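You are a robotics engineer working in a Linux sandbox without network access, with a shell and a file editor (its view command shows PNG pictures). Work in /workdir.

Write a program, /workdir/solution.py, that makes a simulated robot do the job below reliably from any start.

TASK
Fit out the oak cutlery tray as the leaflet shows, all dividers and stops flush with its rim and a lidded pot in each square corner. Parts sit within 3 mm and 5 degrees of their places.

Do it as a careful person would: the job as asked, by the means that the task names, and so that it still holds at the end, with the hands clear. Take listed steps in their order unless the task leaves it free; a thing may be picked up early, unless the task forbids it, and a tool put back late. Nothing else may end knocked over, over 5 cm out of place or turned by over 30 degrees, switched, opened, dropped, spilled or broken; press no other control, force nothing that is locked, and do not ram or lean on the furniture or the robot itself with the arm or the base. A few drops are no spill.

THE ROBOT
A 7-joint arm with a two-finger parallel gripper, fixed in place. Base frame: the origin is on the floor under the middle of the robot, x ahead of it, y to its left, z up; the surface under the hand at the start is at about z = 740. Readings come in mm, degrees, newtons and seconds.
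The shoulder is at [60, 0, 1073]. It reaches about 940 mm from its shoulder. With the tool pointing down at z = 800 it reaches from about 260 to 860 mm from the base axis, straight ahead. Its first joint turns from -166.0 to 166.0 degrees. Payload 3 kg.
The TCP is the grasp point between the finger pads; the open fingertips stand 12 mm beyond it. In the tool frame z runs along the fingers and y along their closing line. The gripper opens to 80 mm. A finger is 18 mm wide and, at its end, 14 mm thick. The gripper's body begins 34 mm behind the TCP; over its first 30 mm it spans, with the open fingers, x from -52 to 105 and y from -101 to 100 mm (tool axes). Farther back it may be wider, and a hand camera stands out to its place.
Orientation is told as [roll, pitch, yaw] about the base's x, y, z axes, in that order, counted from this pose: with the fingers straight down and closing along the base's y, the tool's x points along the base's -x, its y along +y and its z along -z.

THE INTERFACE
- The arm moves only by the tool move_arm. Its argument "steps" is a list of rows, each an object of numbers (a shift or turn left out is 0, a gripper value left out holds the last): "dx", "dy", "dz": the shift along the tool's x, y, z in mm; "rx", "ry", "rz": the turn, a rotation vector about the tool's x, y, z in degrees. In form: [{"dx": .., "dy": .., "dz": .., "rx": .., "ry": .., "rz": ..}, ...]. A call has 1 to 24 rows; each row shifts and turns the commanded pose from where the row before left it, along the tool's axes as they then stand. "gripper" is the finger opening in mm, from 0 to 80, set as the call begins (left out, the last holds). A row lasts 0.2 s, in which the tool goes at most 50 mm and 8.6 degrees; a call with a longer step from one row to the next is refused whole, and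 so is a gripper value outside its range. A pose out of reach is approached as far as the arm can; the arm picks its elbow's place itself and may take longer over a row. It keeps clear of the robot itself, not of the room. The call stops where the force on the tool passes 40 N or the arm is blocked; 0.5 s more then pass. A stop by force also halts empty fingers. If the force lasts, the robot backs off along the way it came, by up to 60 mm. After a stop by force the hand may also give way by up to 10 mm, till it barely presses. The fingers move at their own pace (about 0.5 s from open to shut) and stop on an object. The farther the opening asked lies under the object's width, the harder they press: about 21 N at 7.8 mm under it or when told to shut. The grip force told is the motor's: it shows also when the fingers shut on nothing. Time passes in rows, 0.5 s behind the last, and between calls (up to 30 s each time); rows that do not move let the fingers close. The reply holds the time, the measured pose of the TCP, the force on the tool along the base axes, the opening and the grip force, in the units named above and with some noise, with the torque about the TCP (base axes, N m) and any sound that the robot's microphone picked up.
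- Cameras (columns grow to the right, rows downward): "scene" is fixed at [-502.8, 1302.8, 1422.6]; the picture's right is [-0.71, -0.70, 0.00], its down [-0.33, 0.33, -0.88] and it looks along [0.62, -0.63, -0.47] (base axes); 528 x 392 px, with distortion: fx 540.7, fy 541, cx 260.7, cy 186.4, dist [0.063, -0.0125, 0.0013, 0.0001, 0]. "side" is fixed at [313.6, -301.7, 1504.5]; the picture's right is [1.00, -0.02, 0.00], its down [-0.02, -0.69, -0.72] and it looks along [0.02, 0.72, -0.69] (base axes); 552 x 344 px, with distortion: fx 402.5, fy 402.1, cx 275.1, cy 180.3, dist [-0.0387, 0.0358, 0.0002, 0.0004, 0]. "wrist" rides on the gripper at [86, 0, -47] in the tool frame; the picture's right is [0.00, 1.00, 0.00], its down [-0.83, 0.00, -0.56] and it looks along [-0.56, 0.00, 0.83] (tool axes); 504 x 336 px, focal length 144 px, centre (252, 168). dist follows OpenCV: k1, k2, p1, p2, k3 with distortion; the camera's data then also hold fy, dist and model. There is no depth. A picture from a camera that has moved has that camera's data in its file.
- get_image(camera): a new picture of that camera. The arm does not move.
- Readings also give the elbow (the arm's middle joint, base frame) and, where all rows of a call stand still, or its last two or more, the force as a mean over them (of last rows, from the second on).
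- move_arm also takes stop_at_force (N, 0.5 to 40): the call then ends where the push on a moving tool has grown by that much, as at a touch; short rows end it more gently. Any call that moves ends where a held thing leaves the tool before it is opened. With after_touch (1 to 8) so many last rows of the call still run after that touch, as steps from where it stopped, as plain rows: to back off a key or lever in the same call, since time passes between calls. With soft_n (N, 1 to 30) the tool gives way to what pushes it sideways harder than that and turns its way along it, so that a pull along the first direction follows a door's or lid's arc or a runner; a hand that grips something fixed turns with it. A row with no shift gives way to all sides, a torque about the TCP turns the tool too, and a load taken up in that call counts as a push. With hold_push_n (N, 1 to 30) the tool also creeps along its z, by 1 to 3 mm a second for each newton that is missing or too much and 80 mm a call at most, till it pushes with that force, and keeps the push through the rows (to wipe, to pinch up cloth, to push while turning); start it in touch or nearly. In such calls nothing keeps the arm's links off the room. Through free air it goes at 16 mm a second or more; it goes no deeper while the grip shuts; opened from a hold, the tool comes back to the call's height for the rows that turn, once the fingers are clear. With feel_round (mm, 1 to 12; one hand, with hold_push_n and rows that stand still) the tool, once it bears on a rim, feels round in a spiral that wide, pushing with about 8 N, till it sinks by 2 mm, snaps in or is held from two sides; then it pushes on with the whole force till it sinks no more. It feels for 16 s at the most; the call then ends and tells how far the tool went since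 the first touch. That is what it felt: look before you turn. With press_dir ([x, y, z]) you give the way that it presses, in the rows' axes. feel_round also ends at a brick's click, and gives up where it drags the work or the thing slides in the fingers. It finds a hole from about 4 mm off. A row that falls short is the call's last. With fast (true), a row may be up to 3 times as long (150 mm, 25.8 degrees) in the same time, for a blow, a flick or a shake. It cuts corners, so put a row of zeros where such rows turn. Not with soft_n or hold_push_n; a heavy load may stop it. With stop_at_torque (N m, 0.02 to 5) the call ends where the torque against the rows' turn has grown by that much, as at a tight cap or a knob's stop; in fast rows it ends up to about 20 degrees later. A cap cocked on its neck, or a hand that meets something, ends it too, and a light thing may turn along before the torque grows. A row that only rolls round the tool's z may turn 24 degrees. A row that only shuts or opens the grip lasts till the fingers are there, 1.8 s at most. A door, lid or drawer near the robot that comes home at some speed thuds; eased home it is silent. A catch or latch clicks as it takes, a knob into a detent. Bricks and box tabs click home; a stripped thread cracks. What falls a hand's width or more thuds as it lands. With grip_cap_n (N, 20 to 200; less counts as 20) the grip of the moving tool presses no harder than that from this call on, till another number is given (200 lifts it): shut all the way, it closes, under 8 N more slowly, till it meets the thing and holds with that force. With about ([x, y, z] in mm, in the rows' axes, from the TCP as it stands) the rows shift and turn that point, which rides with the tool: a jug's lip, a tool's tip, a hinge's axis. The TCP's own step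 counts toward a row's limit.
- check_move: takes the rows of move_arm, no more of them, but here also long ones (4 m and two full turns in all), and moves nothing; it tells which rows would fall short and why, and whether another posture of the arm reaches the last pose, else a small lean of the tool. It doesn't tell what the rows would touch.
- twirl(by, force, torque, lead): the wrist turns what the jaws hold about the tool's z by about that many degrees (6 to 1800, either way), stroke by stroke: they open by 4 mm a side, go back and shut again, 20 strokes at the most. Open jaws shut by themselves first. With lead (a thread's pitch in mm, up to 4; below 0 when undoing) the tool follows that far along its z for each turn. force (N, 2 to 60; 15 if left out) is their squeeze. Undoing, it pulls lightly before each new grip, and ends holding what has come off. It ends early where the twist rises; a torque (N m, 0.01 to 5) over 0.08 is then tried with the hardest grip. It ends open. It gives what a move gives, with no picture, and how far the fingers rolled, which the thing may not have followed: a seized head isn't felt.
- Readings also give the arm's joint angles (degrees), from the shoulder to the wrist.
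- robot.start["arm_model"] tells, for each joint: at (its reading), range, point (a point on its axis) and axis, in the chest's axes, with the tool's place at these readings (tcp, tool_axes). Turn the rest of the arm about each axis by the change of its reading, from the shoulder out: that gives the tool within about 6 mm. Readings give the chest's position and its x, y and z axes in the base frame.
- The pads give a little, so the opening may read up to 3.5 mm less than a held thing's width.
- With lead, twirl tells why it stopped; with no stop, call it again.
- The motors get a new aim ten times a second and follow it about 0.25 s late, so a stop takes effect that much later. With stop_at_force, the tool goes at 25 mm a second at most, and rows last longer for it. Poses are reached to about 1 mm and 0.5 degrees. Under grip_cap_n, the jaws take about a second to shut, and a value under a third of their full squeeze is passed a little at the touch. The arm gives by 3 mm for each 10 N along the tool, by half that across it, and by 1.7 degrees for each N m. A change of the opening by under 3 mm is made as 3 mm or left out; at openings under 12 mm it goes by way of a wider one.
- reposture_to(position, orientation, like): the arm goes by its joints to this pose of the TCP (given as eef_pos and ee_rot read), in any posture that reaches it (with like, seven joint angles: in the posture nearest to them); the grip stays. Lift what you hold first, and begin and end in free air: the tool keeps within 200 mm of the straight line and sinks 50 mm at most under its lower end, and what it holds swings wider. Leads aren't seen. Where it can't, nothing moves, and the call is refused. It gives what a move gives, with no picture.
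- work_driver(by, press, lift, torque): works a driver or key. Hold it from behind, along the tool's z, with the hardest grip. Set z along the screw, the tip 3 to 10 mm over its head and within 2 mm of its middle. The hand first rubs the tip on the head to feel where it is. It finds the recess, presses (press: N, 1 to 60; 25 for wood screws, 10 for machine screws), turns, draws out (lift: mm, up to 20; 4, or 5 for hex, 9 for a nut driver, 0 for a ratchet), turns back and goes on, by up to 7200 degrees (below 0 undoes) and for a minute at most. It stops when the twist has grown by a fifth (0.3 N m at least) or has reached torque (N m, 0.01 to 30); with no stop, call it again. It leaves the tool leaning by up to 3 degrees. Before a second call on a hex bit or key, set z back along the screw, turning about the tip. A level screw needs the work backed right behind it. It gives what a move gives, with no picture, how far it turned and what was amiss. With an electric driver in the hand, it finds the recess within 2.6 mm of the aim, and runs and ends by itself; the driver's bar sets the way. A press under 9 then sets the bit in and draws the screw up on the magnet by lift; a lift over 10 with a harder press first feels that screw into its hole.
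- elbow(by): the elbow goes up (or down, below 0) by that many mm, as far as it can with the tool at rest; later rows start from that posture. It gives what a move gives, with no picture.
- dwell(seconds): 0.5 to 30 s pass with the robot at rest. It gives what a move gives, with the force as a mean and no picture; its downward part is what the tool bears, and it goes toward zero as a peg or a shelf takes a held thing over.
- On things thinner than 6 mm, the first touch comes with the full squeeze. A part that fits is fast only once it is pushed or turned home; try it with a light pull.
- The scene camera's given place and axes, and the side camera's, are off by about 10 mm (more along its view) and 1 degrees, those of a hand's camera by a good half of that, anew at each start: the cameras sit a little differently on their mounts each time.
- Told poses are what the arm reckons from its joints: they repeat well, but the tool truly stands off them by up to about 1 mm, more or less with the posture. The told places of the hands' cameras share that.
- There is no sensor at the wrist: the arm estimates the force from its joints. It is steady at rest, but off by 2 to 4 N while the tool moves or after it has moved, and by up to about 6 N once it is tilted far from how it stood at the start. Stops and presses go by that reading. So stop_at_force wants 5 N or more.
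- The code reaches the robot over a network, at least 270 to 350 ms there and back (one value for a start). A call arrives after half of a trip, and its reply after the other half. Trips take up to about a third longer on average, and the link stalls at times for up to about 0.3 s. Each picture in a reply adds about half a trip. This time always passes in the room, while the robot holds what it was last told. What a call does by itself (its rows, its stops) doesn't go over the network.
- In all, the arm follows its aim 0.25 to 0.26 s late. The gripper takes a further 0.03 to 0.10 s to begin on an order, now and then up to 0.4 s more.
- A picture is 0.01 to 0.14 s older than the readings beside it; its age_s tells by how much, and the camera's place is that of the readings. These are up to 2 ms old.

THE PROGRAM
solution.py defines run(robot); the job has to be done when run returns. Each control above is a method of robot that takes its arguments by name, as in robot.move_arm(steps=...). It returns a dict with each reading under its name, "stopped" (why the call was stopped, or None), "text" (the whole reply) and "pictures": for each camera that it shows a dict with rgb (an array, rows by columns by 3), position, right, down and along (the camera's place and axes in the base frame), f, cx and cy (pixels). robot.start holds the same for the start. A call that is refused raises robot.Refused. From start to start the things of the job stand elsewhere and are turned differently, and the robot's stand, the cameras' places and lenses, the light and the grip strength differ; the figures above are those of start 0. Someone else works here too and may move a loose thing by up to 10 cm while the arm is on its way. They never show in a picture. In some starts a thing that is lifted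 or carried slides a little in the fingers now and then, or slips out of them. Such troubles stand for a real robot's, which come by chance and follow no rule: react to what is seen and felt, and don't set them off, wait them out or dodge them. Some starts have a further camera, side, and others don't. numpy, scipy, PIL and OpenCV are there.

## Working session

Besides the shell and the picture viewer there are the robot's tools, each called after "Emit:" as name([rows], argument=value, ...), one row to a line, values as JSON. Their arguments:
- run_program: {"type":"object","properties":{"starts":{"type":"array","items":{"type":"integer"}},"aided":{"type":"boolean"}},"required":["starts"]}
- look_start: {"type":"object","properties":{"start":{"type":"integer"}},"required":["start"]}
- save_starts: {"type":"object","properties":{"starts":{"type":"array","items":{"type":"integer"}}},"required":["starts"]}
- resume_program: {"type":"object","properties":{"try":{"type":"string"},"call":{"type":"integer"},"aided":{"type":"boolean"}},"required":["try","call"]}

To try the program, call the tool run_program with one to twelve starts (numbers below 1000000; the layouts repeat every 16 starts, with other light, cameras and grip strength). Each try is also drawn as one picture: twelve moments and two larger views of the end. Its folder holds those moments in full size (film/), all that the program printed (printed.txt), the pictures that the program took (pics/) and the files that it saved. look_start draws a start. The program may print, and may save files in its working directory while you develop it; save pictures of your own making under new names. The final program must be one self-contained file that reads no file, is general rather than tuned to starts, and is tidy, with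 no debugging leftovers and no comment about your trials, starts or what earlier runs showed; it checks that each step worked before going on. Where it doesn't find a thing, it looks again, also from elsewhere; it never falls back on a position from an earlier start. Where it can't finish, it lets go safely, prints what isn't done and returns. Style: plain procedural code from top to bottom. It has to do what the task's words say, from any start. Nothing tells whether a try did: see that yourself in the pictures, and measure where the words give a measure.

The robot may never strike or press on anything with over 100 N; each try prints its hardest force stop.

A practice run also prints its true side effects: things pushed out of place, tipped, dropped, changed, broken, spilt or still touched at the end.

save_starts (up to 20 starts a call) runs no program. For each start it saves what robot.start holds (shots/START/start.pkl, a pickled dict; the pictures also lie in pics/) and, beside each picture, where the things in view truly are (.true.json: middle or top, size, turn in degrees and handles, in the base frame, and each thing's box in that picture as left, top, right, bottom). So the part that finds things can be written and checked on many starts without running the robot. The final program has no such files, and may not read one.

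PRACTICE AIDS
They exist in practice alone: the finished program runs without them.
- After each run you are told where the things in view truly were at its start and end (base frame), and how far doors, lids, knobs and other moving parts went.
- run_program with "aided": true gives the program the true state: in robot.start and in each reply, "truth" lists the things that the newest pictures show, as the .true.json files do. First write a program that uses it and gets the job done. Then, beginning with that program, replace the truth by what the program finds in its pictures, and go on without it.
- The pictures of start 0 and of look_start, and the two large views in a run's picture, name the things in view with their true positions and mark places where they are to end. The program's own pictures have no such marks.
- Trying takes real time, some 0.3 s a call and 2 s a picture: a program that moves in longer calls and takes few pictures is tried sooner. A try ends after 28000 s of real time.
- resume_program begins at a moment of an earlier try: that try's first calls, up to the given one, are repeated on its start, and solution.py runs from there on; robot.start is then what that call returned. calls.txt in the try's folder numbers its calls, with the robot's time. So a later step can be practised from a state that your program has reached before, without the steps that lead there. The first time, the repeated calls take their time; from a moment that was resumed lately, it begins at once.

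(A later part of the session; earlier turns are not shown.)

```bash
cd /workdir/dev; ls -la; wc -l *.py; cat a_geometry.py b_edges.py
```

```text
total 22896
drwxr-xr-x 2 agent agent    4096 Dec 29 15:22 .
drwxr-xr-x 8 agent agent    4096 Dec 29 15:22 ..
-rw-r--r-- 1 agent agent 1929817 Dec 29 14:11 a.png
-rw-r--r-- 1 agent agent    6532 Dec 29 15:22 a_geometry.py
-rw-r--r-- 1 agent agent 1443833 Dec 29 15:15 b.png
-rw-r--r-- 1 agent agent 2264535 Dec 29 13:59 b0.png
-rw-r--r-- 1 agent agent 2313509 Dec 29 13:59 b1.png
-rw-r--r-- 1 agent agent 2289078 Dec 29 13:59 b2.png
-rw-r--r-- 1 agent agent    8837 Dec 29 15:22 b_edges.py
-rw-r--r-- 1 agent agent    3075 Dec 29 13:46 ba0.py
-rw-r--r-- 1 agent agent    1876 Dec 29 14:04 ba1.py
-rw-r--r-- 1 agent agent     332 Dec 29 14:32 build.py
-rw-r--r-- 1 agent agent   11058 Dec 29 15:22 c_find.py
-rw-r--r-- 1 agent agent    5306 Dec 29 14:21 cal.pkl
-rw-r--r-- 1 agent agent     789 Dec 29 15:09 calls.py
-rw-r--r-- 1 agent agent    6595 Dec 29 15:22 d_arm.py
-rw-r--r-- 1 agent agent    4930 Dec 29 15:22 e_survey.py
-rw-r--r-- 1 agent agent     210 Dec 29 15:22 f_again.py
-rw-r--r-- 1 agent agent    8380 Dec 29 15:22 g_plan.py
-rw-r--r-- 1 agent agent   10001 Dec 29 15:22 h_task.py
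-rw-r--r-- 1 agent agent    1412 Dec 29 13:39 head.py
-rw-r--r-- 1 agent agent    2153 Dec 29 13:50 head2.py
-rw-r--r-- 1 agent agent     287 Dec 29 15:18 ik.py
-rw-r--r-- 1 agent agent     278 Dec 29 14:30 m10.pkl
-rw-r--r-- 1 agent agent 2431519 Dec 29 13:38 m_scene0.png
-rw-r--r-- 1 agent agent 2340669 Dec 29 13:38 m_scene1.png
-rw-r--r-- 1 agent agent 2306294 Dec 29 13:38 m_side0.png
-rw-r--r-- 1 agent agent 2178791 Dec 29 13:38 m_side1.png
-rw-r--r-- 1 agent agent 1830385 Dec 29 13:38 m_wrist0.png
-rw-r--r-- 1 agent agent 1929783 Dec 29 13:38 m_wrist1.png
-rw-r--r-- 1 agent agent     288 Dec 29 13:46 p0.npy
-rw-r--r-- 1 agent agent     494 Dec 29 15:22 t.py
-rw-r--r-- 1 agent agent    1325 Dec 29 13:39 tab.py
-rw-r--r-- 1 agent agent    4230 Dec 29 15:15 util.py
-rw-r--r-- 1 agent agent    4186 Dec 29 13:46 vis.py
-rw-r--r-- 1 agent agent    1173 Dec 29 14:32 z_dev.py
-rw-r--r-- 1 agent agent     535 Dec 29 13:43 zoom.py
  184 a_geometry.py
  164 b_edges.py
   53 ba0.py
   36 ba1.py
    6 build.py
  230 c_find.py
   13 calls.py
  155 d_arm.py
   88 e_survey.py
   10 f_again.py
  152 g_plan.py
  220 h_task.py
   28 head.py
   41 head2.py
    7 ik.py
    7 t.py
   24 tab.py
   74 util.py
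   79 vis.py
   25 z_dev.py
   10 zoom.py
 1606 total
"""Fits out the cutlery tray: dividers, lane stops, pots and lids, in the leaflet's order.

Every part is a model of boxes whose edges are matched to the hand camera's pictures.
Lengths are in mm, angles in degrees, poses are 4 x 4 matrices.
"""
import functools
import itertools

import cv2
import numpy as np
from numpy.linalg import inv, norm
from scipy.optimize import least_squares
from scipy.spatial.transform import Rotation

# ---------------------------------------------------------------- geometry

FINGERS_DOWN = np.diag([-1.0, 1.0, -1.0, 1.0])


def shift(x=0.0, y=0.0, z=0.0):
    pose = np.eye(4)
    pose[:3, 3] = x, y, z
    return pose


def turn(x=0.0, y=0.0, z=0.0):
    pose = np.eye(4)
    pose[:3, :3] = Rotation.from_rotvec([x, y, z], degrees=True).as_matrix()
    return pose


def as_pose(step):
    return shift(*step[:3]) @ turn(*step[3:])


def as_step(pose):
    return np.r_[pose[:3, 3], Rotation.from_matrix(pose[:3, :3]).as_rotvec(degrees=True)]


def carry(pose, points):
    return np.asarray(points, float) @ pose[:3, :3].T + pose[:3, 3]


def heading(pose):
    """The turn about the vertical, judged by the y axis."""
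    return np.degrees(np.arctan2(-pose[0, 1], pose[1, 1]))


def lean(pose):
    return np.degrees(np.arccos(min(1.0, abs(pose[2, 2]))))


def wrap(angle, period=360.0):
    return (angle + period / 2) % period - period / 2


def lattice(*axes):
    return np.stack(np.meshgrid(*axes, indexing="ij"), -1).reshape(-1, len(axes))


def span(half, step):
    count = int(half / step + 1e-6)
    return np.arange(-count, count + 1) * step


# ---------------------------------------------------------------- the kit
# A part's origin is the middle of its underside; a plank's x runs along it.
# The tray's x runs along its long side, and its square corners lie toward +y.

TABLE = 740.0
RIM, FLOOR, PLANK, SLOT = 50.0, 6.0, 44.0, 4.4
LANES = (-98.4, -32.8, 32.8, 98.4)
CROSS_Y, STOP_Y = 68.4, -35.0
POT, LID_PLUG, LID_PLATE, LID_TOP = 56.0, 7.0, 12.2, 26.5
RACK_LIFT = 4.0
LONG = ("plain", "left", "right")
HALF_LENGTH = {"cross": 164.5, "plain": 134.5, "left": 134.5, "right": 134.5, "stop": 32.3}


def box(x0, x1, y0, y1, z0, z1):
    return [[min(x0, x1), min(y0, y1), z0], [max(x0, x1), max(y0, y1), z1]]


def between_slots(half, slots):
    ends = [-half] + [s + side * SLOT for s in sorted(slots) for side in (-1, 1)] + [half]
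    return list(zip(ends[::2], ends[1::2]))


def tray_boxes():
    boxes = [box(-165, 165, -135, 135, 0, FLOOR)]
    for s in (-1, 1):
        boxes += [box(-171, 171, 135 * s, 141 * s, 0, RIM), box(165 * s, 171 * s, -135, 135, 0, RIM)]
        boxes += [box(a, b, 130 * s, 135 * s, FLOOR, RIM) for a, b in between_slots(165, LANES)]
        boxes += [box(160 * s, 165 * s, a, b, FLOOR, RIM) for a, b in between_slots(130, (STOP_Y, CROSS_Y))]
    return boxes


def cross_boxes():
    half = HALF_LENGTH["cross"]
    return [box(-half, half, -4, 4, 0, 22)] + [box(a, b, -4, 4, 22, PLANK) for a, b in between_slots(half, LANES)]


def long_boxes(groove_side):
    half, boxes = HALF_LENGTH["plain"], []
    for a, b in between_slots(half, (STOP_Y, CROSS_Y) if groove_side else (CROSS_Y,)):
        boxes.append(box(a, b, -4, 4, 0, PLANK))
    boxes.append(box(CROSS_Y - SLOT, CROSS_Y + SLOT, -4, 4, 22, PLANK))
    if groove_side:
        boxes.append(box(STOP_Y - SLOT, STOP_Y + SLOT, -4 * groove_side, groove_side, 0, PLANK))
    return boxes


def pot_boxes():
    walls = [box(-28, 28, 23 * s, 28 * s, 0, POT) for s in (-1, 1)]
    walls += [box(23 * s, 28 * s, -23, 23, 0, POT) for s in (-1, 1)]
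    return walls + [box(-23, 23, -23, 23, 0, 5)]


def within(boxes, points):
    points = points[:, None]
    return ((points > boxes[:, 0]) & (points < boxes[:, 1])).all(2).any(1)


def make_shape(boxes, bevel, plain_boxes=()):
    """Samples the convex edges of a union of boxes. plain_boxes only hide things."""
    boxes, axes, rows = np.array(boxes, float), np.eye(3), []
    for corners, k, i, j in itertools.product(boxes, range(3), (0, 1), (0, 1)):
        a, b = (k + 1) % 3, (k + 2) % 3
        out_a, out_b = axes[a] * (2 * i - 1), axes[b] * (2 * j - 1)
        along = np.arange(corners[0, k] + 0.5, corners[1, k])
        points = along[:, None] * axes[k] + corners[i, a] * axes[a] + corners[j, b] * axes[b]
        convex = np.ones(len(points), bool)
        for p, q in ((1, 1), (1, -1), (-1, 1)):
            convex &= ~within(boxes, points + 0.1 * (p * out_a + q * out_b))
        for run in np.split(np.arange(len(points)), np.flatnonzero(np.diff(convex)) + 1):
            if convex[run[0]]:
                to_end = np.minimum(run - run[0], run[-1] - run) + 0.5
                rest = np.tile(np.r_[axes[k], out_a, out_b, len(rows)], (len(run), 1))
                rows.append(np.c_[points[run], to_end, rest])
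    table = np.concatenate(rows)
    return {"boxes": np.array([*boxes, *plain_boxes], float), "bevel": bevel, "point": table[:, :3],
            "to_end": table[:, 3], "along": table[:, 4:7], "face_a": table[:, 7:10],
            "face_b": table[:, 10:13], "edge": table[:, 13].astype(int)}


SHAPES = {
    "tray": make_shape(tray_boxes(), 1.0),
    "cross": make_shape(cross_boxes(), 1.2),
    "plain": make_shape(long_boxes(0), 1.2),
    "left": make_shape(long_boxes(1), 1.2),
    "right": make_shape(long_boxes(-1), 1.2),
    "stop": make_shape([box(-HALF_LENGTH["stop"], HALF_LENGTH["stop"], -4, 4, 0, PLANK)], 1.2),
    "pot": make_shape(pot_boxes(), 1.5),
    "lid": make_shape([box(-28, 28, -28, 28, LID_PLUG, LID_PLATE)], 1.4,
                      [box(-6.5, 6.5, -6.5, 6.5, LID_PLATE, LID_TOP), box(-22, 22, -22, 22, 0, LID_PLUG)]),
}


def bounds(kind):
    boxes = SHAPES[kind]["boxes"]
    return np.array([boxes[:, 0].min(0), boxes[:, 1].max(0)])


def extent(kind):
    return bounds(kind)[1] - bounds(kind)[0]


def corners(block):
    return lattice(*np.array(block).T)


def hand_boxes(opening):
    """The gripper's body and the fingers, in the tool frame."""
    boxes, w = [box(-52, 26, -101, 101, -64, -33)], opening / 2
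    for s in (-1, 1):
        boxes += [box(-9, 9, s * w, s * (w + 14), -10, 12), box(-11, 11, s * (w + 4), s * (w + 21), -20, -8),
                  box(-12, 12, s * (w + 7), s * (w + 29), -34, -18)]
    return np.array(boxes, float)


def new_thing(kind, pose, on="table"):
    """The pose is in the frame of what the thing is on: "table" (the base frame), "tray" or "hand"."""
    return {"kind": kind, "pose": pose, "on": on, "lost": False, "failed grips": []}


# ---------------------------------------------------------------- matching edges to pictures

state = {"mount": np.eye(4), "table colour": np.zeros(2), "things": []}


def make_view(picture, tool=None, opening=None):
    told = np.eye(4)
    u, _, v = np.linalg.svd(np.stack([picture["right"], picture["down"], picture["along"]], 1))
    told[:3, :3], told[:3, 3] = u @ v, picture["position"]
    return {"rgb": cv2.GaussianBlur(picture["rgb"].astype(np.float32), (0, 0), 0.5), "told": told,
            "tool": tool, "opening": opening, "dist": picture.get("dist"),
            "focal": np.array([picture["f"], picture.get("fy", picture["f"])]),
            "centre": np.array([picture["cx"], picture["cy"]]) - 0.5}


def camera(view):
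    return view["told"] if view["tool"] is None else view["told"] @ state["mount"]


def placed(thing, tool=None):
    """The thing's pose in the base frame."""
    if thing["on"] == "table":
        return thing["pose"]
    return (tool if thing["on"] == "hand" else state["tray"]["pose"]) @ thing["pose"]


def pixels(view, points, margin=3):
    """Projects points given in the camera's frame; also tells which fall in the picture."""
    xy = points[:, :2] / np.maximum(points[:, 2:], 1.0)
    if view["dist"] is not None:
        k1, k2, p1, p2, k3 = view["dist"]
        r2 = np.minimum((xy ** 2).sum(1, keepdims=True), 1.0)
        xy = xy * (1 + r2 * (k1 + r2 * (k2 + r2 * k3)) + 2 * xy @ [[p2], [p1]]) + r2 * [p2, p1]
    uv = xy * view["focal"] + view["centre"]
    size = np.array(view["rgb"].shape[1::-1])
    return uv, (points[:, 2] > 5) & ((uv > margin) & (uv < size - 1 - margin)).all(1)


def sample(image, uv, method=cv2.INTER_LINEAR):
    flat = np.clip(uv.reshape(-1, 2), -1e4, 1e4).astype(np.float32)
    padded = np.resize(flat, (len(flat) // 1024 + 1, 1024, 2))
    values = cv2.remap(image, padded, None, method, borderMode=cv2.BORDER_REPLICATE)
    return values.reshape(-1, *image.shape[2:])[:len(flat)].reshape(*uv.shape[:-1], *image.shape[2:])


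def blocked(pose, boxes, eye, points, margin):
    """Whether the boxes, grown by margin, stand between the eye and the points."""
    start = carry(inv(pose), eye)
    ray = carry(inv(pose), points) - start
    ray = 1 / np.where(np.abs(ray) < 1e-9, 1e-9, ray)[:, None]
    a, b = (boxes[:, 0] - margin - start) * ray, (boxes[:, 1] + margin - start) * ray
    enter, leave = np.minimum(a, b).max(2), np.maximum(a, b).min(2)
    return ((enter < leave) & (enter < 1) & (leave > 0)).any(1)


def hidden(view, points, others, hand_margin):
    """Whether the hand or one of the other things hides these points of the base frame."""
    eye, result = camera(view)[:3, 3], np.zeros(len(points), bool)
    if view["tool"] is not None:
        result |= blocked(view["tool"], hand_boxes(view["opening"]), eye, points, hand_margin)
    for other in others:
        margin = 0.8 if other["on"] == "hand" else -0.3
        result |= blocked(placed(other, view["tool"]), SHAPES[other["kind"]]["boxes"], eye, points, margin)
    return result


def outline(thing, view):
    """The thing's visible edge points: pixel, normal, and how they move with thing and camera."""
    shape, pose = SHAPES[thing["kind"]], placed(thing, view["tool"])
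    to_camera = inv(camera(view)) @ pose
    point, face_a, face_b, bevel = shape["point"], shape["face_a"], shape["face_b"], shape["bevel"]
    uv, inside = pixels(view, carry(to_camera, point))
    tangent = pixels(view, carry(to_camera, point + shape["along"]))[0] - uv
    length = np.maximum(norm(tangent, axis=1), 1e-6)
    normal = (tangent / length[:, None]) @ [[0, 1], [-1, 0]]
    see_a, see_b = (((inv(to_camera)[:3, 3] - point) * face).sum(1) for face in (face_a, face_b))
    keep = inside & ((see_a > 0) | (see_b > 0)) & (shape["to_end"] * length > 2.5)
    keep = np.flatnonzero(keep & (np.diff(np.floor(np.cumsum(length * keep) / 4), prepend=-1) > 0))
    world, others = carry(pose, point[keep]), [t for t in state["things"] if t is not thing]
    keep = keep[~blocked(pose, shape["boxes"], camera(view)[:3, 3], world, -0.05)
                & ~hidden(view, world, others, 1.0 if thing["on"] == "hand" else 3.0)]

    # A bevel that looks wide gives two lines; a narrow one gives one, in its middle or on the contour.
    across = pixels(view, carry(to_camera, point + bevel * (face_a - face_b)))[0] - uv
    width = np.abs((across * normal).sum(1)) * (see_a + see_b > 0)
    double, single = keep[width[keep] > 2.6], keep[width[keep] <= 2.6]
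    crease = (see_a[single] > 0) & (see_b[single] > 0)
    share = np.r_[np.where(crease, 0.5, np.abs(see_a[single]) > np.abs(see_b[single])), 0 * double, 0 * double + 1]
    spread = np.hypot(0.25, np.r_[np.where(crease, 0.4, 0.2) * width[single], 0 * double, 0 * double])
    keep = np.r_[single, double, double]
    point = point[keep] - bevel * (share[:, None] * face_a[keep] + (1 - share[:, None]) * face_b[keep])

    q, normal, edge = carry(to_camera, point), normal[keep], shape["edge"][keep]
    slope = np.c_[normal, -(normal * q[:, :2]).sum(1) / q[:, 2]] * view["focal"][0] / q[:, 2:]
    local = slope @ to_camera[:3, :3]
    return {"uv": pixels(view, q)[0], "normal": normal, "point": point, "spread": spread,
            "sigma": spread * np.sqrt(np.maximum(np.bincount(edge)[edge] / 6, 1)),
            "by_thing": np.c_[local, np.radians(np.cross(point, local))],
            "by_camera": -np.c_[slope, np.radians(np.cross(q, slope))]}


def contrast(view, line, reach):
    """The strength of the colour step across each edge point, at offsets half a pixel apart."""
    across = span(reach + 0.5, 0.5)[None, :, None, None] * line["normal"][:, None, None]
    along = span(2, 1)[None, None, :, None] * (line["normal"] @ [[0, 1], [-1, 0]])[:, None, None]
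    colours = sample(view["rgb"], line["uv"][:, None, None] + across + along, cv2.INTER_CUBIC).mean(2)
    return norm(colours[:, 2:] - colours[:, :-2], axis=2)


def nearest_edges(view, line, reach):
    """For each edge point the offset to the likeliest edge of the picture, and that edge's strength."""
    strength, offsets = contrast(view, line, reach + 0.5), span(reach, 0.5)
    before, middle, after = strength[:, :-2], strength[:, 1:-1], strength[:, 2:]
    peaks = np.where((middle >= before) & (middle > after), middle, 0)
    best = np.arange(len(peaks)), (peaks * np.exp(-(offsets / reach) ** 2)).argmax(1)
    bend = np.minimum(before[best] - 2 * middle[best] + after[best], -1e-6)
    return offsets[best[1]] + np.clip(0.25 * (before[best] - after[best]) / bend, -0.5, 0.5), peaks[best]


def search(thing, views, steps):
    """Tries small steps of the thing; gives the one whose edges stand out most."""
    score = np.zeros(len(steps))
    for view in views:
        line = outline(thing, view)
        if len(line["uv"]):
            offsets = line["by_thing"].astype(np.float32) @ steps.T.astype(np.float32)
            reach = np.ceil(min(np.abs(offsets).max(), 60)) + 1
            strength = contrast(view, line, reach)
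            strength = cv2.blur(strength / (strength + 12), (3, 1))
            index = np.clip(np.rint(2 * (offsets + reach)).astype(int), 0, strength.shape[1] - 1)
            score += np.take_along_axis(strength, index, 1).sum(0)
    return steps[score.argmax()]


def equations(thing, view, reach):
    """Weighted linear equations that pull the thing's edges onto those of the picture."""
    line = outline(thing, view)
    if not len(line["uv"]):
        return np.zeros((0, 6)), np.zeros((0, 6)), np.zeros(0), np.zeros(0)
    offset, strength = nearest_edges(view, line, reach)
    trust = strength ** 2 / (strength ** 2 + 8 ** 2) / (1 + (offset / np.hypot(line["spread"], reach / 4)) ** 2)
    weight = np.sqrt(trust) / line["sigma"]
    support = strength / (strength + 8) * np.exp(-(offset / (0.5 + line["spread"])) ** 2)
    return line["by_thing"] * weight[:, None], line["by_camera"] * weight[:, None], offset * weight, support


def parent_axes(thing):
    """Turns a small step along the thing's own axes into one along the axes of what it is on."""
    return np.kron(np.eye(2), thing["pose"][:3, :3])


def refine(thing, views, sigma, reaches=(2.5, 2, 2, 2)):
    """Moves the thing onto its edges; gives how well the pictures bear them out (0 to 1).

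    sigma is how far it may be off, along and about the axes of what it is on.
    """
    prior, moved, support = np.diag(1 / np.array(sigma, float)) @ parent_axes(thing), np.zeros(6), []
    for reach in reaches:
        by_thing, _, offset, support = map(np.concatenate, zip(*[equations(thing, v, reach) for v in views]))
        step = np.linalg.lstsq(np.r_[by_thing, prior], np.r_[offset, -prior @ moved], rcond=None)[0]
        thing["pose"], moved = thing["pose"] @ as_pose(step), moved + step
    return support.sum() / max(len(support), 15)
```

```bash
cd /workdir/dev; cat c_find.py e_survey.py
```

```text
# ---------------------------------------------------------------- finding things


def colours(view, points, hand_margin=6.0, others=()):
    """Warmth and brightness (both logarithmic) at these points, and which of them are in sight."""
    uv, seen = pixels(view, carry(inv(camera(view)), points))
    seen[seen] = ~hidden(view, points[seen], others, hand_margin)
    logs = np.log(sample(view["rgb"], uv) + 4)
    return logs[:, 0] - logs[:, 2] - state["table colour"][0], logs[:, 1] - state["table colour"][1], seen


def plan_points(frame, half_x, half_y, cell):
    xs, ys = span(half_x, cell), span(half_y, cell)
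    return carry(frame, lattice(xs, ys, [0.0])), (len(xs), len(ys))


def rectangles(value, cell, size, ring, angles):
    """For each cell of a plan, how well a rectangle around it stands out from its border, and at what angle."""
    offsets = span(norm(size) / 2 + 1.5 * ring, cell)
    grid, best = lattice(offsets, offsets), np.full(value.shape, -np.inf, np.float32)
    best_angle = np.zeros(value.shape)
    for angle in angles:
        beyond = (np.abs(grid @ turn(z=angle)[:2, :2]) - np.array(size) / 2).max(1)
        inner = np.clip(0.5 - beyond / cell, 0, 1)
        border = np.clip(0.5 - (beyond - ring) / cell, 0, 1) - inner
        kernel = (inner / inner.sum() - border / border.sum()).reshape(len(offsets), -1)
        score = cv2.filter2D(value.astype(np.float32), -1, kernel.astype(np.float32), borderType=cv2.BORDER_CONSTANT)
        best_angle[score > best] = angle
        best = np.maximum(best, score)
    return best.ravel(), best_angle.ravel()


def peaks(score, points, count, apart):
    score, found = score.copy(), []
    for _ in range(count):
        found.append(score.argmax())
        score[norm(points - points[found[-1]], axis=1) < apart] = -np.inf
    return found


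def guess_trays(views, count):
    """The likeliest poses of the tray, as the most oak-coloured rectangles within the arm's reach."""
    points, size = plan_points(shift(z=TABLE + RIM + 5), 1000, 1000, 8)
    value, sights = np.ones(len(points)), np.zeros(len(points))
    for view in views:
        warmth, _, seen = colours(view, points, 12.0)
        neutral = np.percentile(np.log((view["rgb"][..., 0] + 4) / (view["rgb"][..., 2] + 4)), 30)
        value[seen] = np.clip((warmth[seen] - neutral - 0.3) / 0.15, -1, value[seen])
        sights += seen
    value = (value * np.minimum(sights / min(len(views), 2), 1)).reshape(size)
    score, angle = rectangles(value, 8, (342, 282), 24, np.arange(0, 180, 3))
    score[np.abs(norm(points[:, :2], axis=1) - 580) > 280] = -np.inf
    return [shift(*points[i, :2], TABLE) @ turn(z=angle[i]) for i in peaks(score, points, count, 45)]


def steps_of(x=(0,), y=(0,), z=(0,), roll=(0,), pitch=(0,), yaw=(0,)):
    return lattice(x, y, z, roll, pitch, yaw).astype(float)


def fit_tray(tray, views, wide):
    """Fits the tray's edges from a guess that is up to about `wide` off."""
    for half in (wide, wide / 2):
        xy = span(half, half / 8)
        steps = steps_of(xy, xy, span(half * 0.7, half / 8), yaw=span(half / 8, half / 32))
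        tray["pose"] = tray["pose"] @ as_pose(search(tray, views, steps))
        support = refine(tray, views, (10, 10, 10, 2, 2, 2), (4, 3, 3, 2, 2))
    return support


def calibrate(tray, views):
    """Fits the hand camera's mount together with the tray, which is seen from several sides."""
    own = [new_thing("tray", tray["pose"]) for _ in views]
    for thing, view in zip(own, views):
        fit_tray(thing, [view], 28)
    sights = [inv(camera(view)) @ thing["pose"] for thing, view in zip(own, views)]
    level = shift(*tray["pose"][:2, 3], TABLE) @ turn(z=heading(tray["pose"]))

    def misfit(p):
        to_tray = inv(level @ shift(p[0], p[1]) @ turn(z=p[2]))
        gaps = [as_step(to_tray @ view["told"] @ as_pose(p[3:]) @ sight) for view, sight in zip(views, sights)]
        return (np.array(gaps + [p[3:] / 20]) * [1, 1, 1, 3, 3, 3]).ravel()

    p = least_squares(misfit, least_squares(misfit, np.zeros(9), loss="soft_l1").x, loss="cauchy").x
    tray["pose"], state["mount"] = level @ shift(p[0], p[1]) @ turn(z=p[2]), as_pose(p[3:])
    for reach in (3, 2, 2, 2):
        by_thing, by_camera, offset, support = map(np.concatenate, zip(*[equations(tray, v, reach) for v in views]))
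        step = np.linalg.lstsq(np.c_[by_thing[:, [0, 1, 5]], by_camera], offset, rcond=None)[0]
        tray["pose"] = tray["pose"] @ shift(step[0], step[1]) @ turn(z=step[2])
        state["mount"] = state["mount"] @ as_pose(step[3:])
    return support.mean(), (norm(misfit(p).reshape(-1, 6), axis=1) < 5)[:-1].mean()


def orient_tray(tray, views):
    """Turns the tray's frame so that the housings in its short walls are where the pictures show them."""
    def housings(pose):
        thing, found = new_thing("tray", pose), []
        for view in views:
            x, y, z = np.abs(outline(thing, view)["point"].T)
            found += list(equations(thing, view, 2)[3][(x > 150) & (x < 166) & (y < 100) & (z > 8) & (z < 48)])
        return np.mean(found)

    tray["pose"] = max((tray["pose"], tray["pose"] @ turn(z=180)), key=housings)


def learn_table_colour(tray, views):
    points = plan_points(tray["pose"], 560, 170, 8)[0]
    points = points[~covers(tray, points, 10)]
    warmth, light, seen = map(np.concatenate, zip(*[colours(view, points, others=[tray]) for view in views]))
    counts, edges = np.histogram(warmth[seen], np.arange(-1, 1, 0.02))
    usual = edges[np.convolve(counts, np.ones(5), "same").argmax()] + 0.01
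    state["table colour"] += usual, np.median(light[seen & (np.abs(warmth - usual) < 0.05)])


def covers(thing, points, margin):
    """Which points lie over or under the thing."""
    flat = turn(z=-heading(placed(thing)))
    own, points = carry(flat @ placed(thing), corners(bounds(thing["kind"])))[:, :2], carry(flat, points)[:, :2]
    return ((points > own.min(0) - margin) & (points < own.max(0) + margin)).all(1)


def oak(warmth, light):
    return warmth / 0.45 + np.minimum(light + 0.3, 0) / 1.2


def maple(warmth, light):
    return np.minimum(warmth / 0.3, 2 + light / 0.5)


def brass(warmth, light):
    return (warmth - 0.3) / 0.3


def walnut(warmth, light):
    return np.minimum(-light / 1.2, 2 + warmth / 0.2)


def not_table(warmth, light):
    return np.maximum(-warmth / 0.1, warmth / 0.3)


# For each kind: its colour, the height of the slice that is searched, and the angles to try.
LOOKS = {
    "cross": (oak, 36, np.arange(0, 180, 1.5)),
    "plain": (oak, 36, np.arange(0, 180, 1.5)),
    "pot": (walnut, 30, np.arange(0, 90, 6)),
    "stop": (walnut, 32, np.arange(0, 180, 5)),
    "lid": (maple, 8, np.arange(0, 90, 6)),
}


def steep(view, points, angle):
    """Whether the camera looks down on the points within that angle of the vertical."""
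    ray = camera(view)[:3, 3] - points
    return ray[..., 2] > norm(ray, axis=-1) * np.cos(np.radians(angle))


def occupancy(points, views, cue):
    """How far the points show a colour from everywhere (0 to 1). Sights that meet known things don't count."""
    values = [np.full(len(points), np.inf)]
    for view in views:
        eye, near = camera(view)[:3, 3], np.flatnonzero(steep(view, points, 58))
        warmth, light, seen = colours(view, points[near])
        on_table = eye + (points[near] - eye) * (eye[2] - TABLE) / (eye[2] - points[near, 2:])
        for thing in state["things"]:
            seen &= ~blocked(placed(thing, view["tool"]), bounds(thing["kind"])[None], eye, on_table, 2.0)
        values.append(values[0].copy())
        values[-1][near[seen]] = np.clip(cue(warmth, light), 0, 1)[seen]
    lowest, second = np.sort(values, 0)[:2]
    return np.where(second < np.inf, 0.7 * lowest + 0.3 * second, np.where(lowest < np.inf, 0.6 * lowest, 0))


def near_views(thing, views, count=4):
    """The views that show the thing best."""
    views = [view for view in views if steep(view, placed(thing)[:3, 3], 65)]
    sizes = [len(outline(thing, view)["uv"]) for view in views]
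    return [views[i] for i in np.argsort(sizes)[::-1][:count] if sizes[i] > 8]


def fit_resting(thing, views, wide):
    """Fits a thing that stands level, from a guess that is up to about `wide` off."""
    views, half = near_views(thing, views), extent(thing["kind"])[0] / 2
    if not views:
        return 0.0
    xy, yaw = span(wide, wide / 8), np.degrees(min(wide / half, 0.25)) * span(0.8, 0.8 / 6)
    thing["pose"] = thing["pose"] @ as_pose(search(thing, views, steps_of(xy, xy, yaw=yaw)))
    if half > 100:
        thing["pose"] = thing["pose"] @ as_pose(search(thing, views, steps_of(span(4 * wide, 0.7))))
    return refine(thing, views, (3, 3, 0.3, 0.1, 0.1, 3))


def judge(kind, pose, views):
    """Fits a thing near a guess, and scores its edges and its colour."""
    if kind in HALF_LENGTH:
        guesses, wide = [new_thing(kind, pose @ shift(z=RACK_LIFT))], 5
    else:
        guesses, wide = [new_thing(kind, pose @ turn(z=angle)) for angle in (0, 22, -22, 45)], 12
    thing = max(guesses, key=lambda guess: fit_resting(guess, views, wide))
    support = [fit_resting(thing, views, reach) for reach in (wide * 0.7, 3)][-1]
    cue, height, _ = LOOKS[kind]
    points = lattice(extent(kind)[0] / 2 * np.array([-0.95, -0.9, -0.85, 0.85, 0.9, 0.95]), [-1, 1], [height])
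    colour = occupancy(carry(thing["pose"], points - [0, 0, thing["pose"][2, 3] - TABLE]), views, cue).reshape(2, -1).mean(1).min()
    if kind == "lid":
        colour = min(colour, occupancy(carry(thing["pose"], lattice([-2, 2], [-2, 2], [22])), views, brass).mean())
    thing["dbg"] = support, colour  #D
    thing["score"] = (support - 0.2) * min(1.0, colour / 0.5) ** 2
    return thing


def find_parts(kind, count, views, frame, half_x, half_y):
    """Looks for that many parts of a kind in a stretch of the table; lists those found among the things."""
    cue, height, angles = LOOKS[kind]
    points, size = plan_points(frame @ shift(z=height), half_x, half_y, 3)
    score, angle = rectangles(occupancy(points, views, cue).reshape(size), 3, extent(kind)[:2], 12, angles)
    for thing in state["things"]:
        score[covers(thing, points, 22)] = -np.inf
    guesses, found = [], []
    for _ in range(count + 5):
        best = score.argmax()
        pose = shift(*points[best, :2], TABLE) @ turn(z=heading(frame) + angle[best])
        score[covers(new_thing(kind, pose), points, (extent(kind)[0] / 2, 25))] = -np.inf
        guesses.append(judge(kind, pose, views))
    guesses.sort(key=lambda thing: -thing["score"])
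    log(kind, [(t["score"], *t["dbg"], *as_step(inv(state["tray"]["pose"]) @ t["pose"])[:2].round().astype(int)) for t in guesses[:count + 2]])  #D
    for thing in guesses:
        middle = carry(thing["pose"], lattice(span(0.4, 0.1) * extent(kind)[0], [0], [0]))
        if thing["score"] > 0.1 and len(found) < count and not any(covers(t, middle, 4).any() for t in state["things"]):
            state["things"].append(thing)
            found.append(thing)
    return found

# ---------------------------------------------------------------- surveying the table


def spot_tray(robot, frame):
    """Looks at a place from above and gives the tray that fits best there, and the views."""
    frame = shift(*frame[:2, 3], TABLE) @ turn(z=bearing(frame))
    views = [look_from(robot, frame, -130, y, 340, 0) for y in (-220, 220, 0)]
    trays = [new_thing("tray", pose) for pose in guess_trays(views, 2)]
    return max(trays, key=lambda tray: fit_tray(tray, views[-1:], 24)), views


def circle(robot, centre, height, radius):
    frame = shift(*centre[:2, 3], TABLE) @ turn(z=bearing(centre))
    return [look_from(robot, frame @ turn(z=yaw), -radius, 0, height, 0) for yaw in (-80, 0, 90, 175)]


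def find_tray(robot):
    """Finds the tray, and with it the hand camera's true mount and the table's colour."""
    pictures = robot.start["pictures"]
    views = [make_view(p, state["tool"] if name == "wrist" else None, state["opening"]) for name, p in pictures.items()]
    places = guess_trays(views, 1) + [turn(z=angle) @ shift(580) for angle in (0, 45, -45, 90, -90)]
    for place in places:
        state["mount"] = np.eye(4)
        tray, views = spot_tray(robot, place)
        views += circle(robot, tray["pose"], 240, 125)
        support, agreeing = calibrate(tray, views)
        log("tray", support, agreeing, as_step(state["mount"]), as_step(tray["pose"]))  #D
        if support > 0.35 and agreeing > 0.7:
            orient_tray(tray, views)
            state.update(tray=tray, site=tray["pose"], things=[tray])
            learn_table_colour(tray, views)
            return True
    return False


def slot_contrast(plank, views, x, side, rows, facing):
    """How far a slot-wide strip of a plank differs from the wood before and after it.

    rows are (y, z) places on the face whose normal is `facing`; side mirrors them.
    """
    points = np.array([[x + dx, y * side, z] for dx in (-11, -8, -1.5, 1.5, 8, 11) for y, z in rows])
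    others, total, weights = [t for t in state["things"] if t is not plank], 0.0, 1e-3
    for view in views:
        warmth, light, seen = (a.reshape(3, 2, -1) for a in colours(view, carry(plank["pose"], points), others=others))
        clear, ray = seen.all((0, 1)), carry(inv(plank["pose"]), camera(view)[:3, 3]) - points.mean(0)
        squarely = ray * [1, side, 1] @ facing / norm(ray)
        if clear.any() and squarely > 0.15:
            before, middle, after = np.stack([warmth, light], -1)[:, :, clear].mean((1, 2))
            weight = clear.sum() * squarely * (200 / norm(ray)) ** 4
            total, weights = total + weight * np.sqrt(max(0, (middle - before) @ (middle - after))), weights + weight
    return total / weights


def tell_dividers(robot, planks, kinds, views):
    """Turns the long dividers' frames so that the notch is at +x, and tells them apart by their grooves."""
    def notch(plank, x):
        return max(slot_contrast(plank, views, x, side, [(4, 15), (4, 17), (4, 19)], (0, 1, 0)) for side in (1, -1))

    def groove(plank, side):
        return (slot_contrast(plank, views, STOP_Y, side, [(4, z) for z in range(20, 42, 5)], (0, 1, 0))
                + slot_contrast(plank, views, STOP_Y, side, [(2.2, 43.8), (3, 43.5)], (0, 0, 1)))

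    for plank in planks:
        log("notch", notch(plank, CROSS_Y), notch(plank, -CROSS_Y))  #D
        plank["pose"] = plank["pose"] @ turn(z=180 * (notch(plank, -CROSS_Y) > notch(plank, CROSS_Y)))
    views = views + [look_from(robot, plank["pose"], STOP_Y - 25, 0, 150, 0) for plank in planks]
    marks = [{"plain": 0, "left": groove(p, 1) - groove(p, -1), "right": groove(p, -1) - groove(p, 1)} for p in planks]
    log("grooves", [(groove(p, 1), groove(p, -1)) for p in planks])  #D
    best = max(itertools.permutations(kinds, len(planks)), key=lambda order: sum(m[k] for m, k in zip(marks, order)))
    for plank, kind in zip(planks, best):
        plank["kind"] = kind


def survey(robot, wanted):
    """Looks over the table on both sides of the tray and lists the wanted parts anew."""
    frame = state["site"]
    state["views"] = views = [look_from(robot, frame, x, y, 250, yaw) for x, y, yaw in (
        (560, -70, 180), (480, 120, 180), (300, 110, 180), (400, -40, 180), (470, -170, 90), (320, -170, 90),
        (170, -170, 90), (-160, -140, 90), (-300, -170, 90), (-450, -120, 90), (-300, 60, 180), (-140, 60, 180))]
    state["things"] = [t for t in state["things"] if t["on"] != "table" or t is state["tray"]]
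    long_kinds = [kind for kind in wanted if kind in LONG]
    for kind in LOOKS:
        count = len(long_kinds) if kind == "plain" else wanted.count(kind)
        found = find_parts(kind, count, views, frame @ shift(0, 70), 620, 280) if count else []
        if kind == "plain" and found:
            tell_dividers(robot, found, long_kinds, views)
    log([(t["kind"], round(heading(inv(frame) @ placed(t)))) for t in state["things"]])  #D
```

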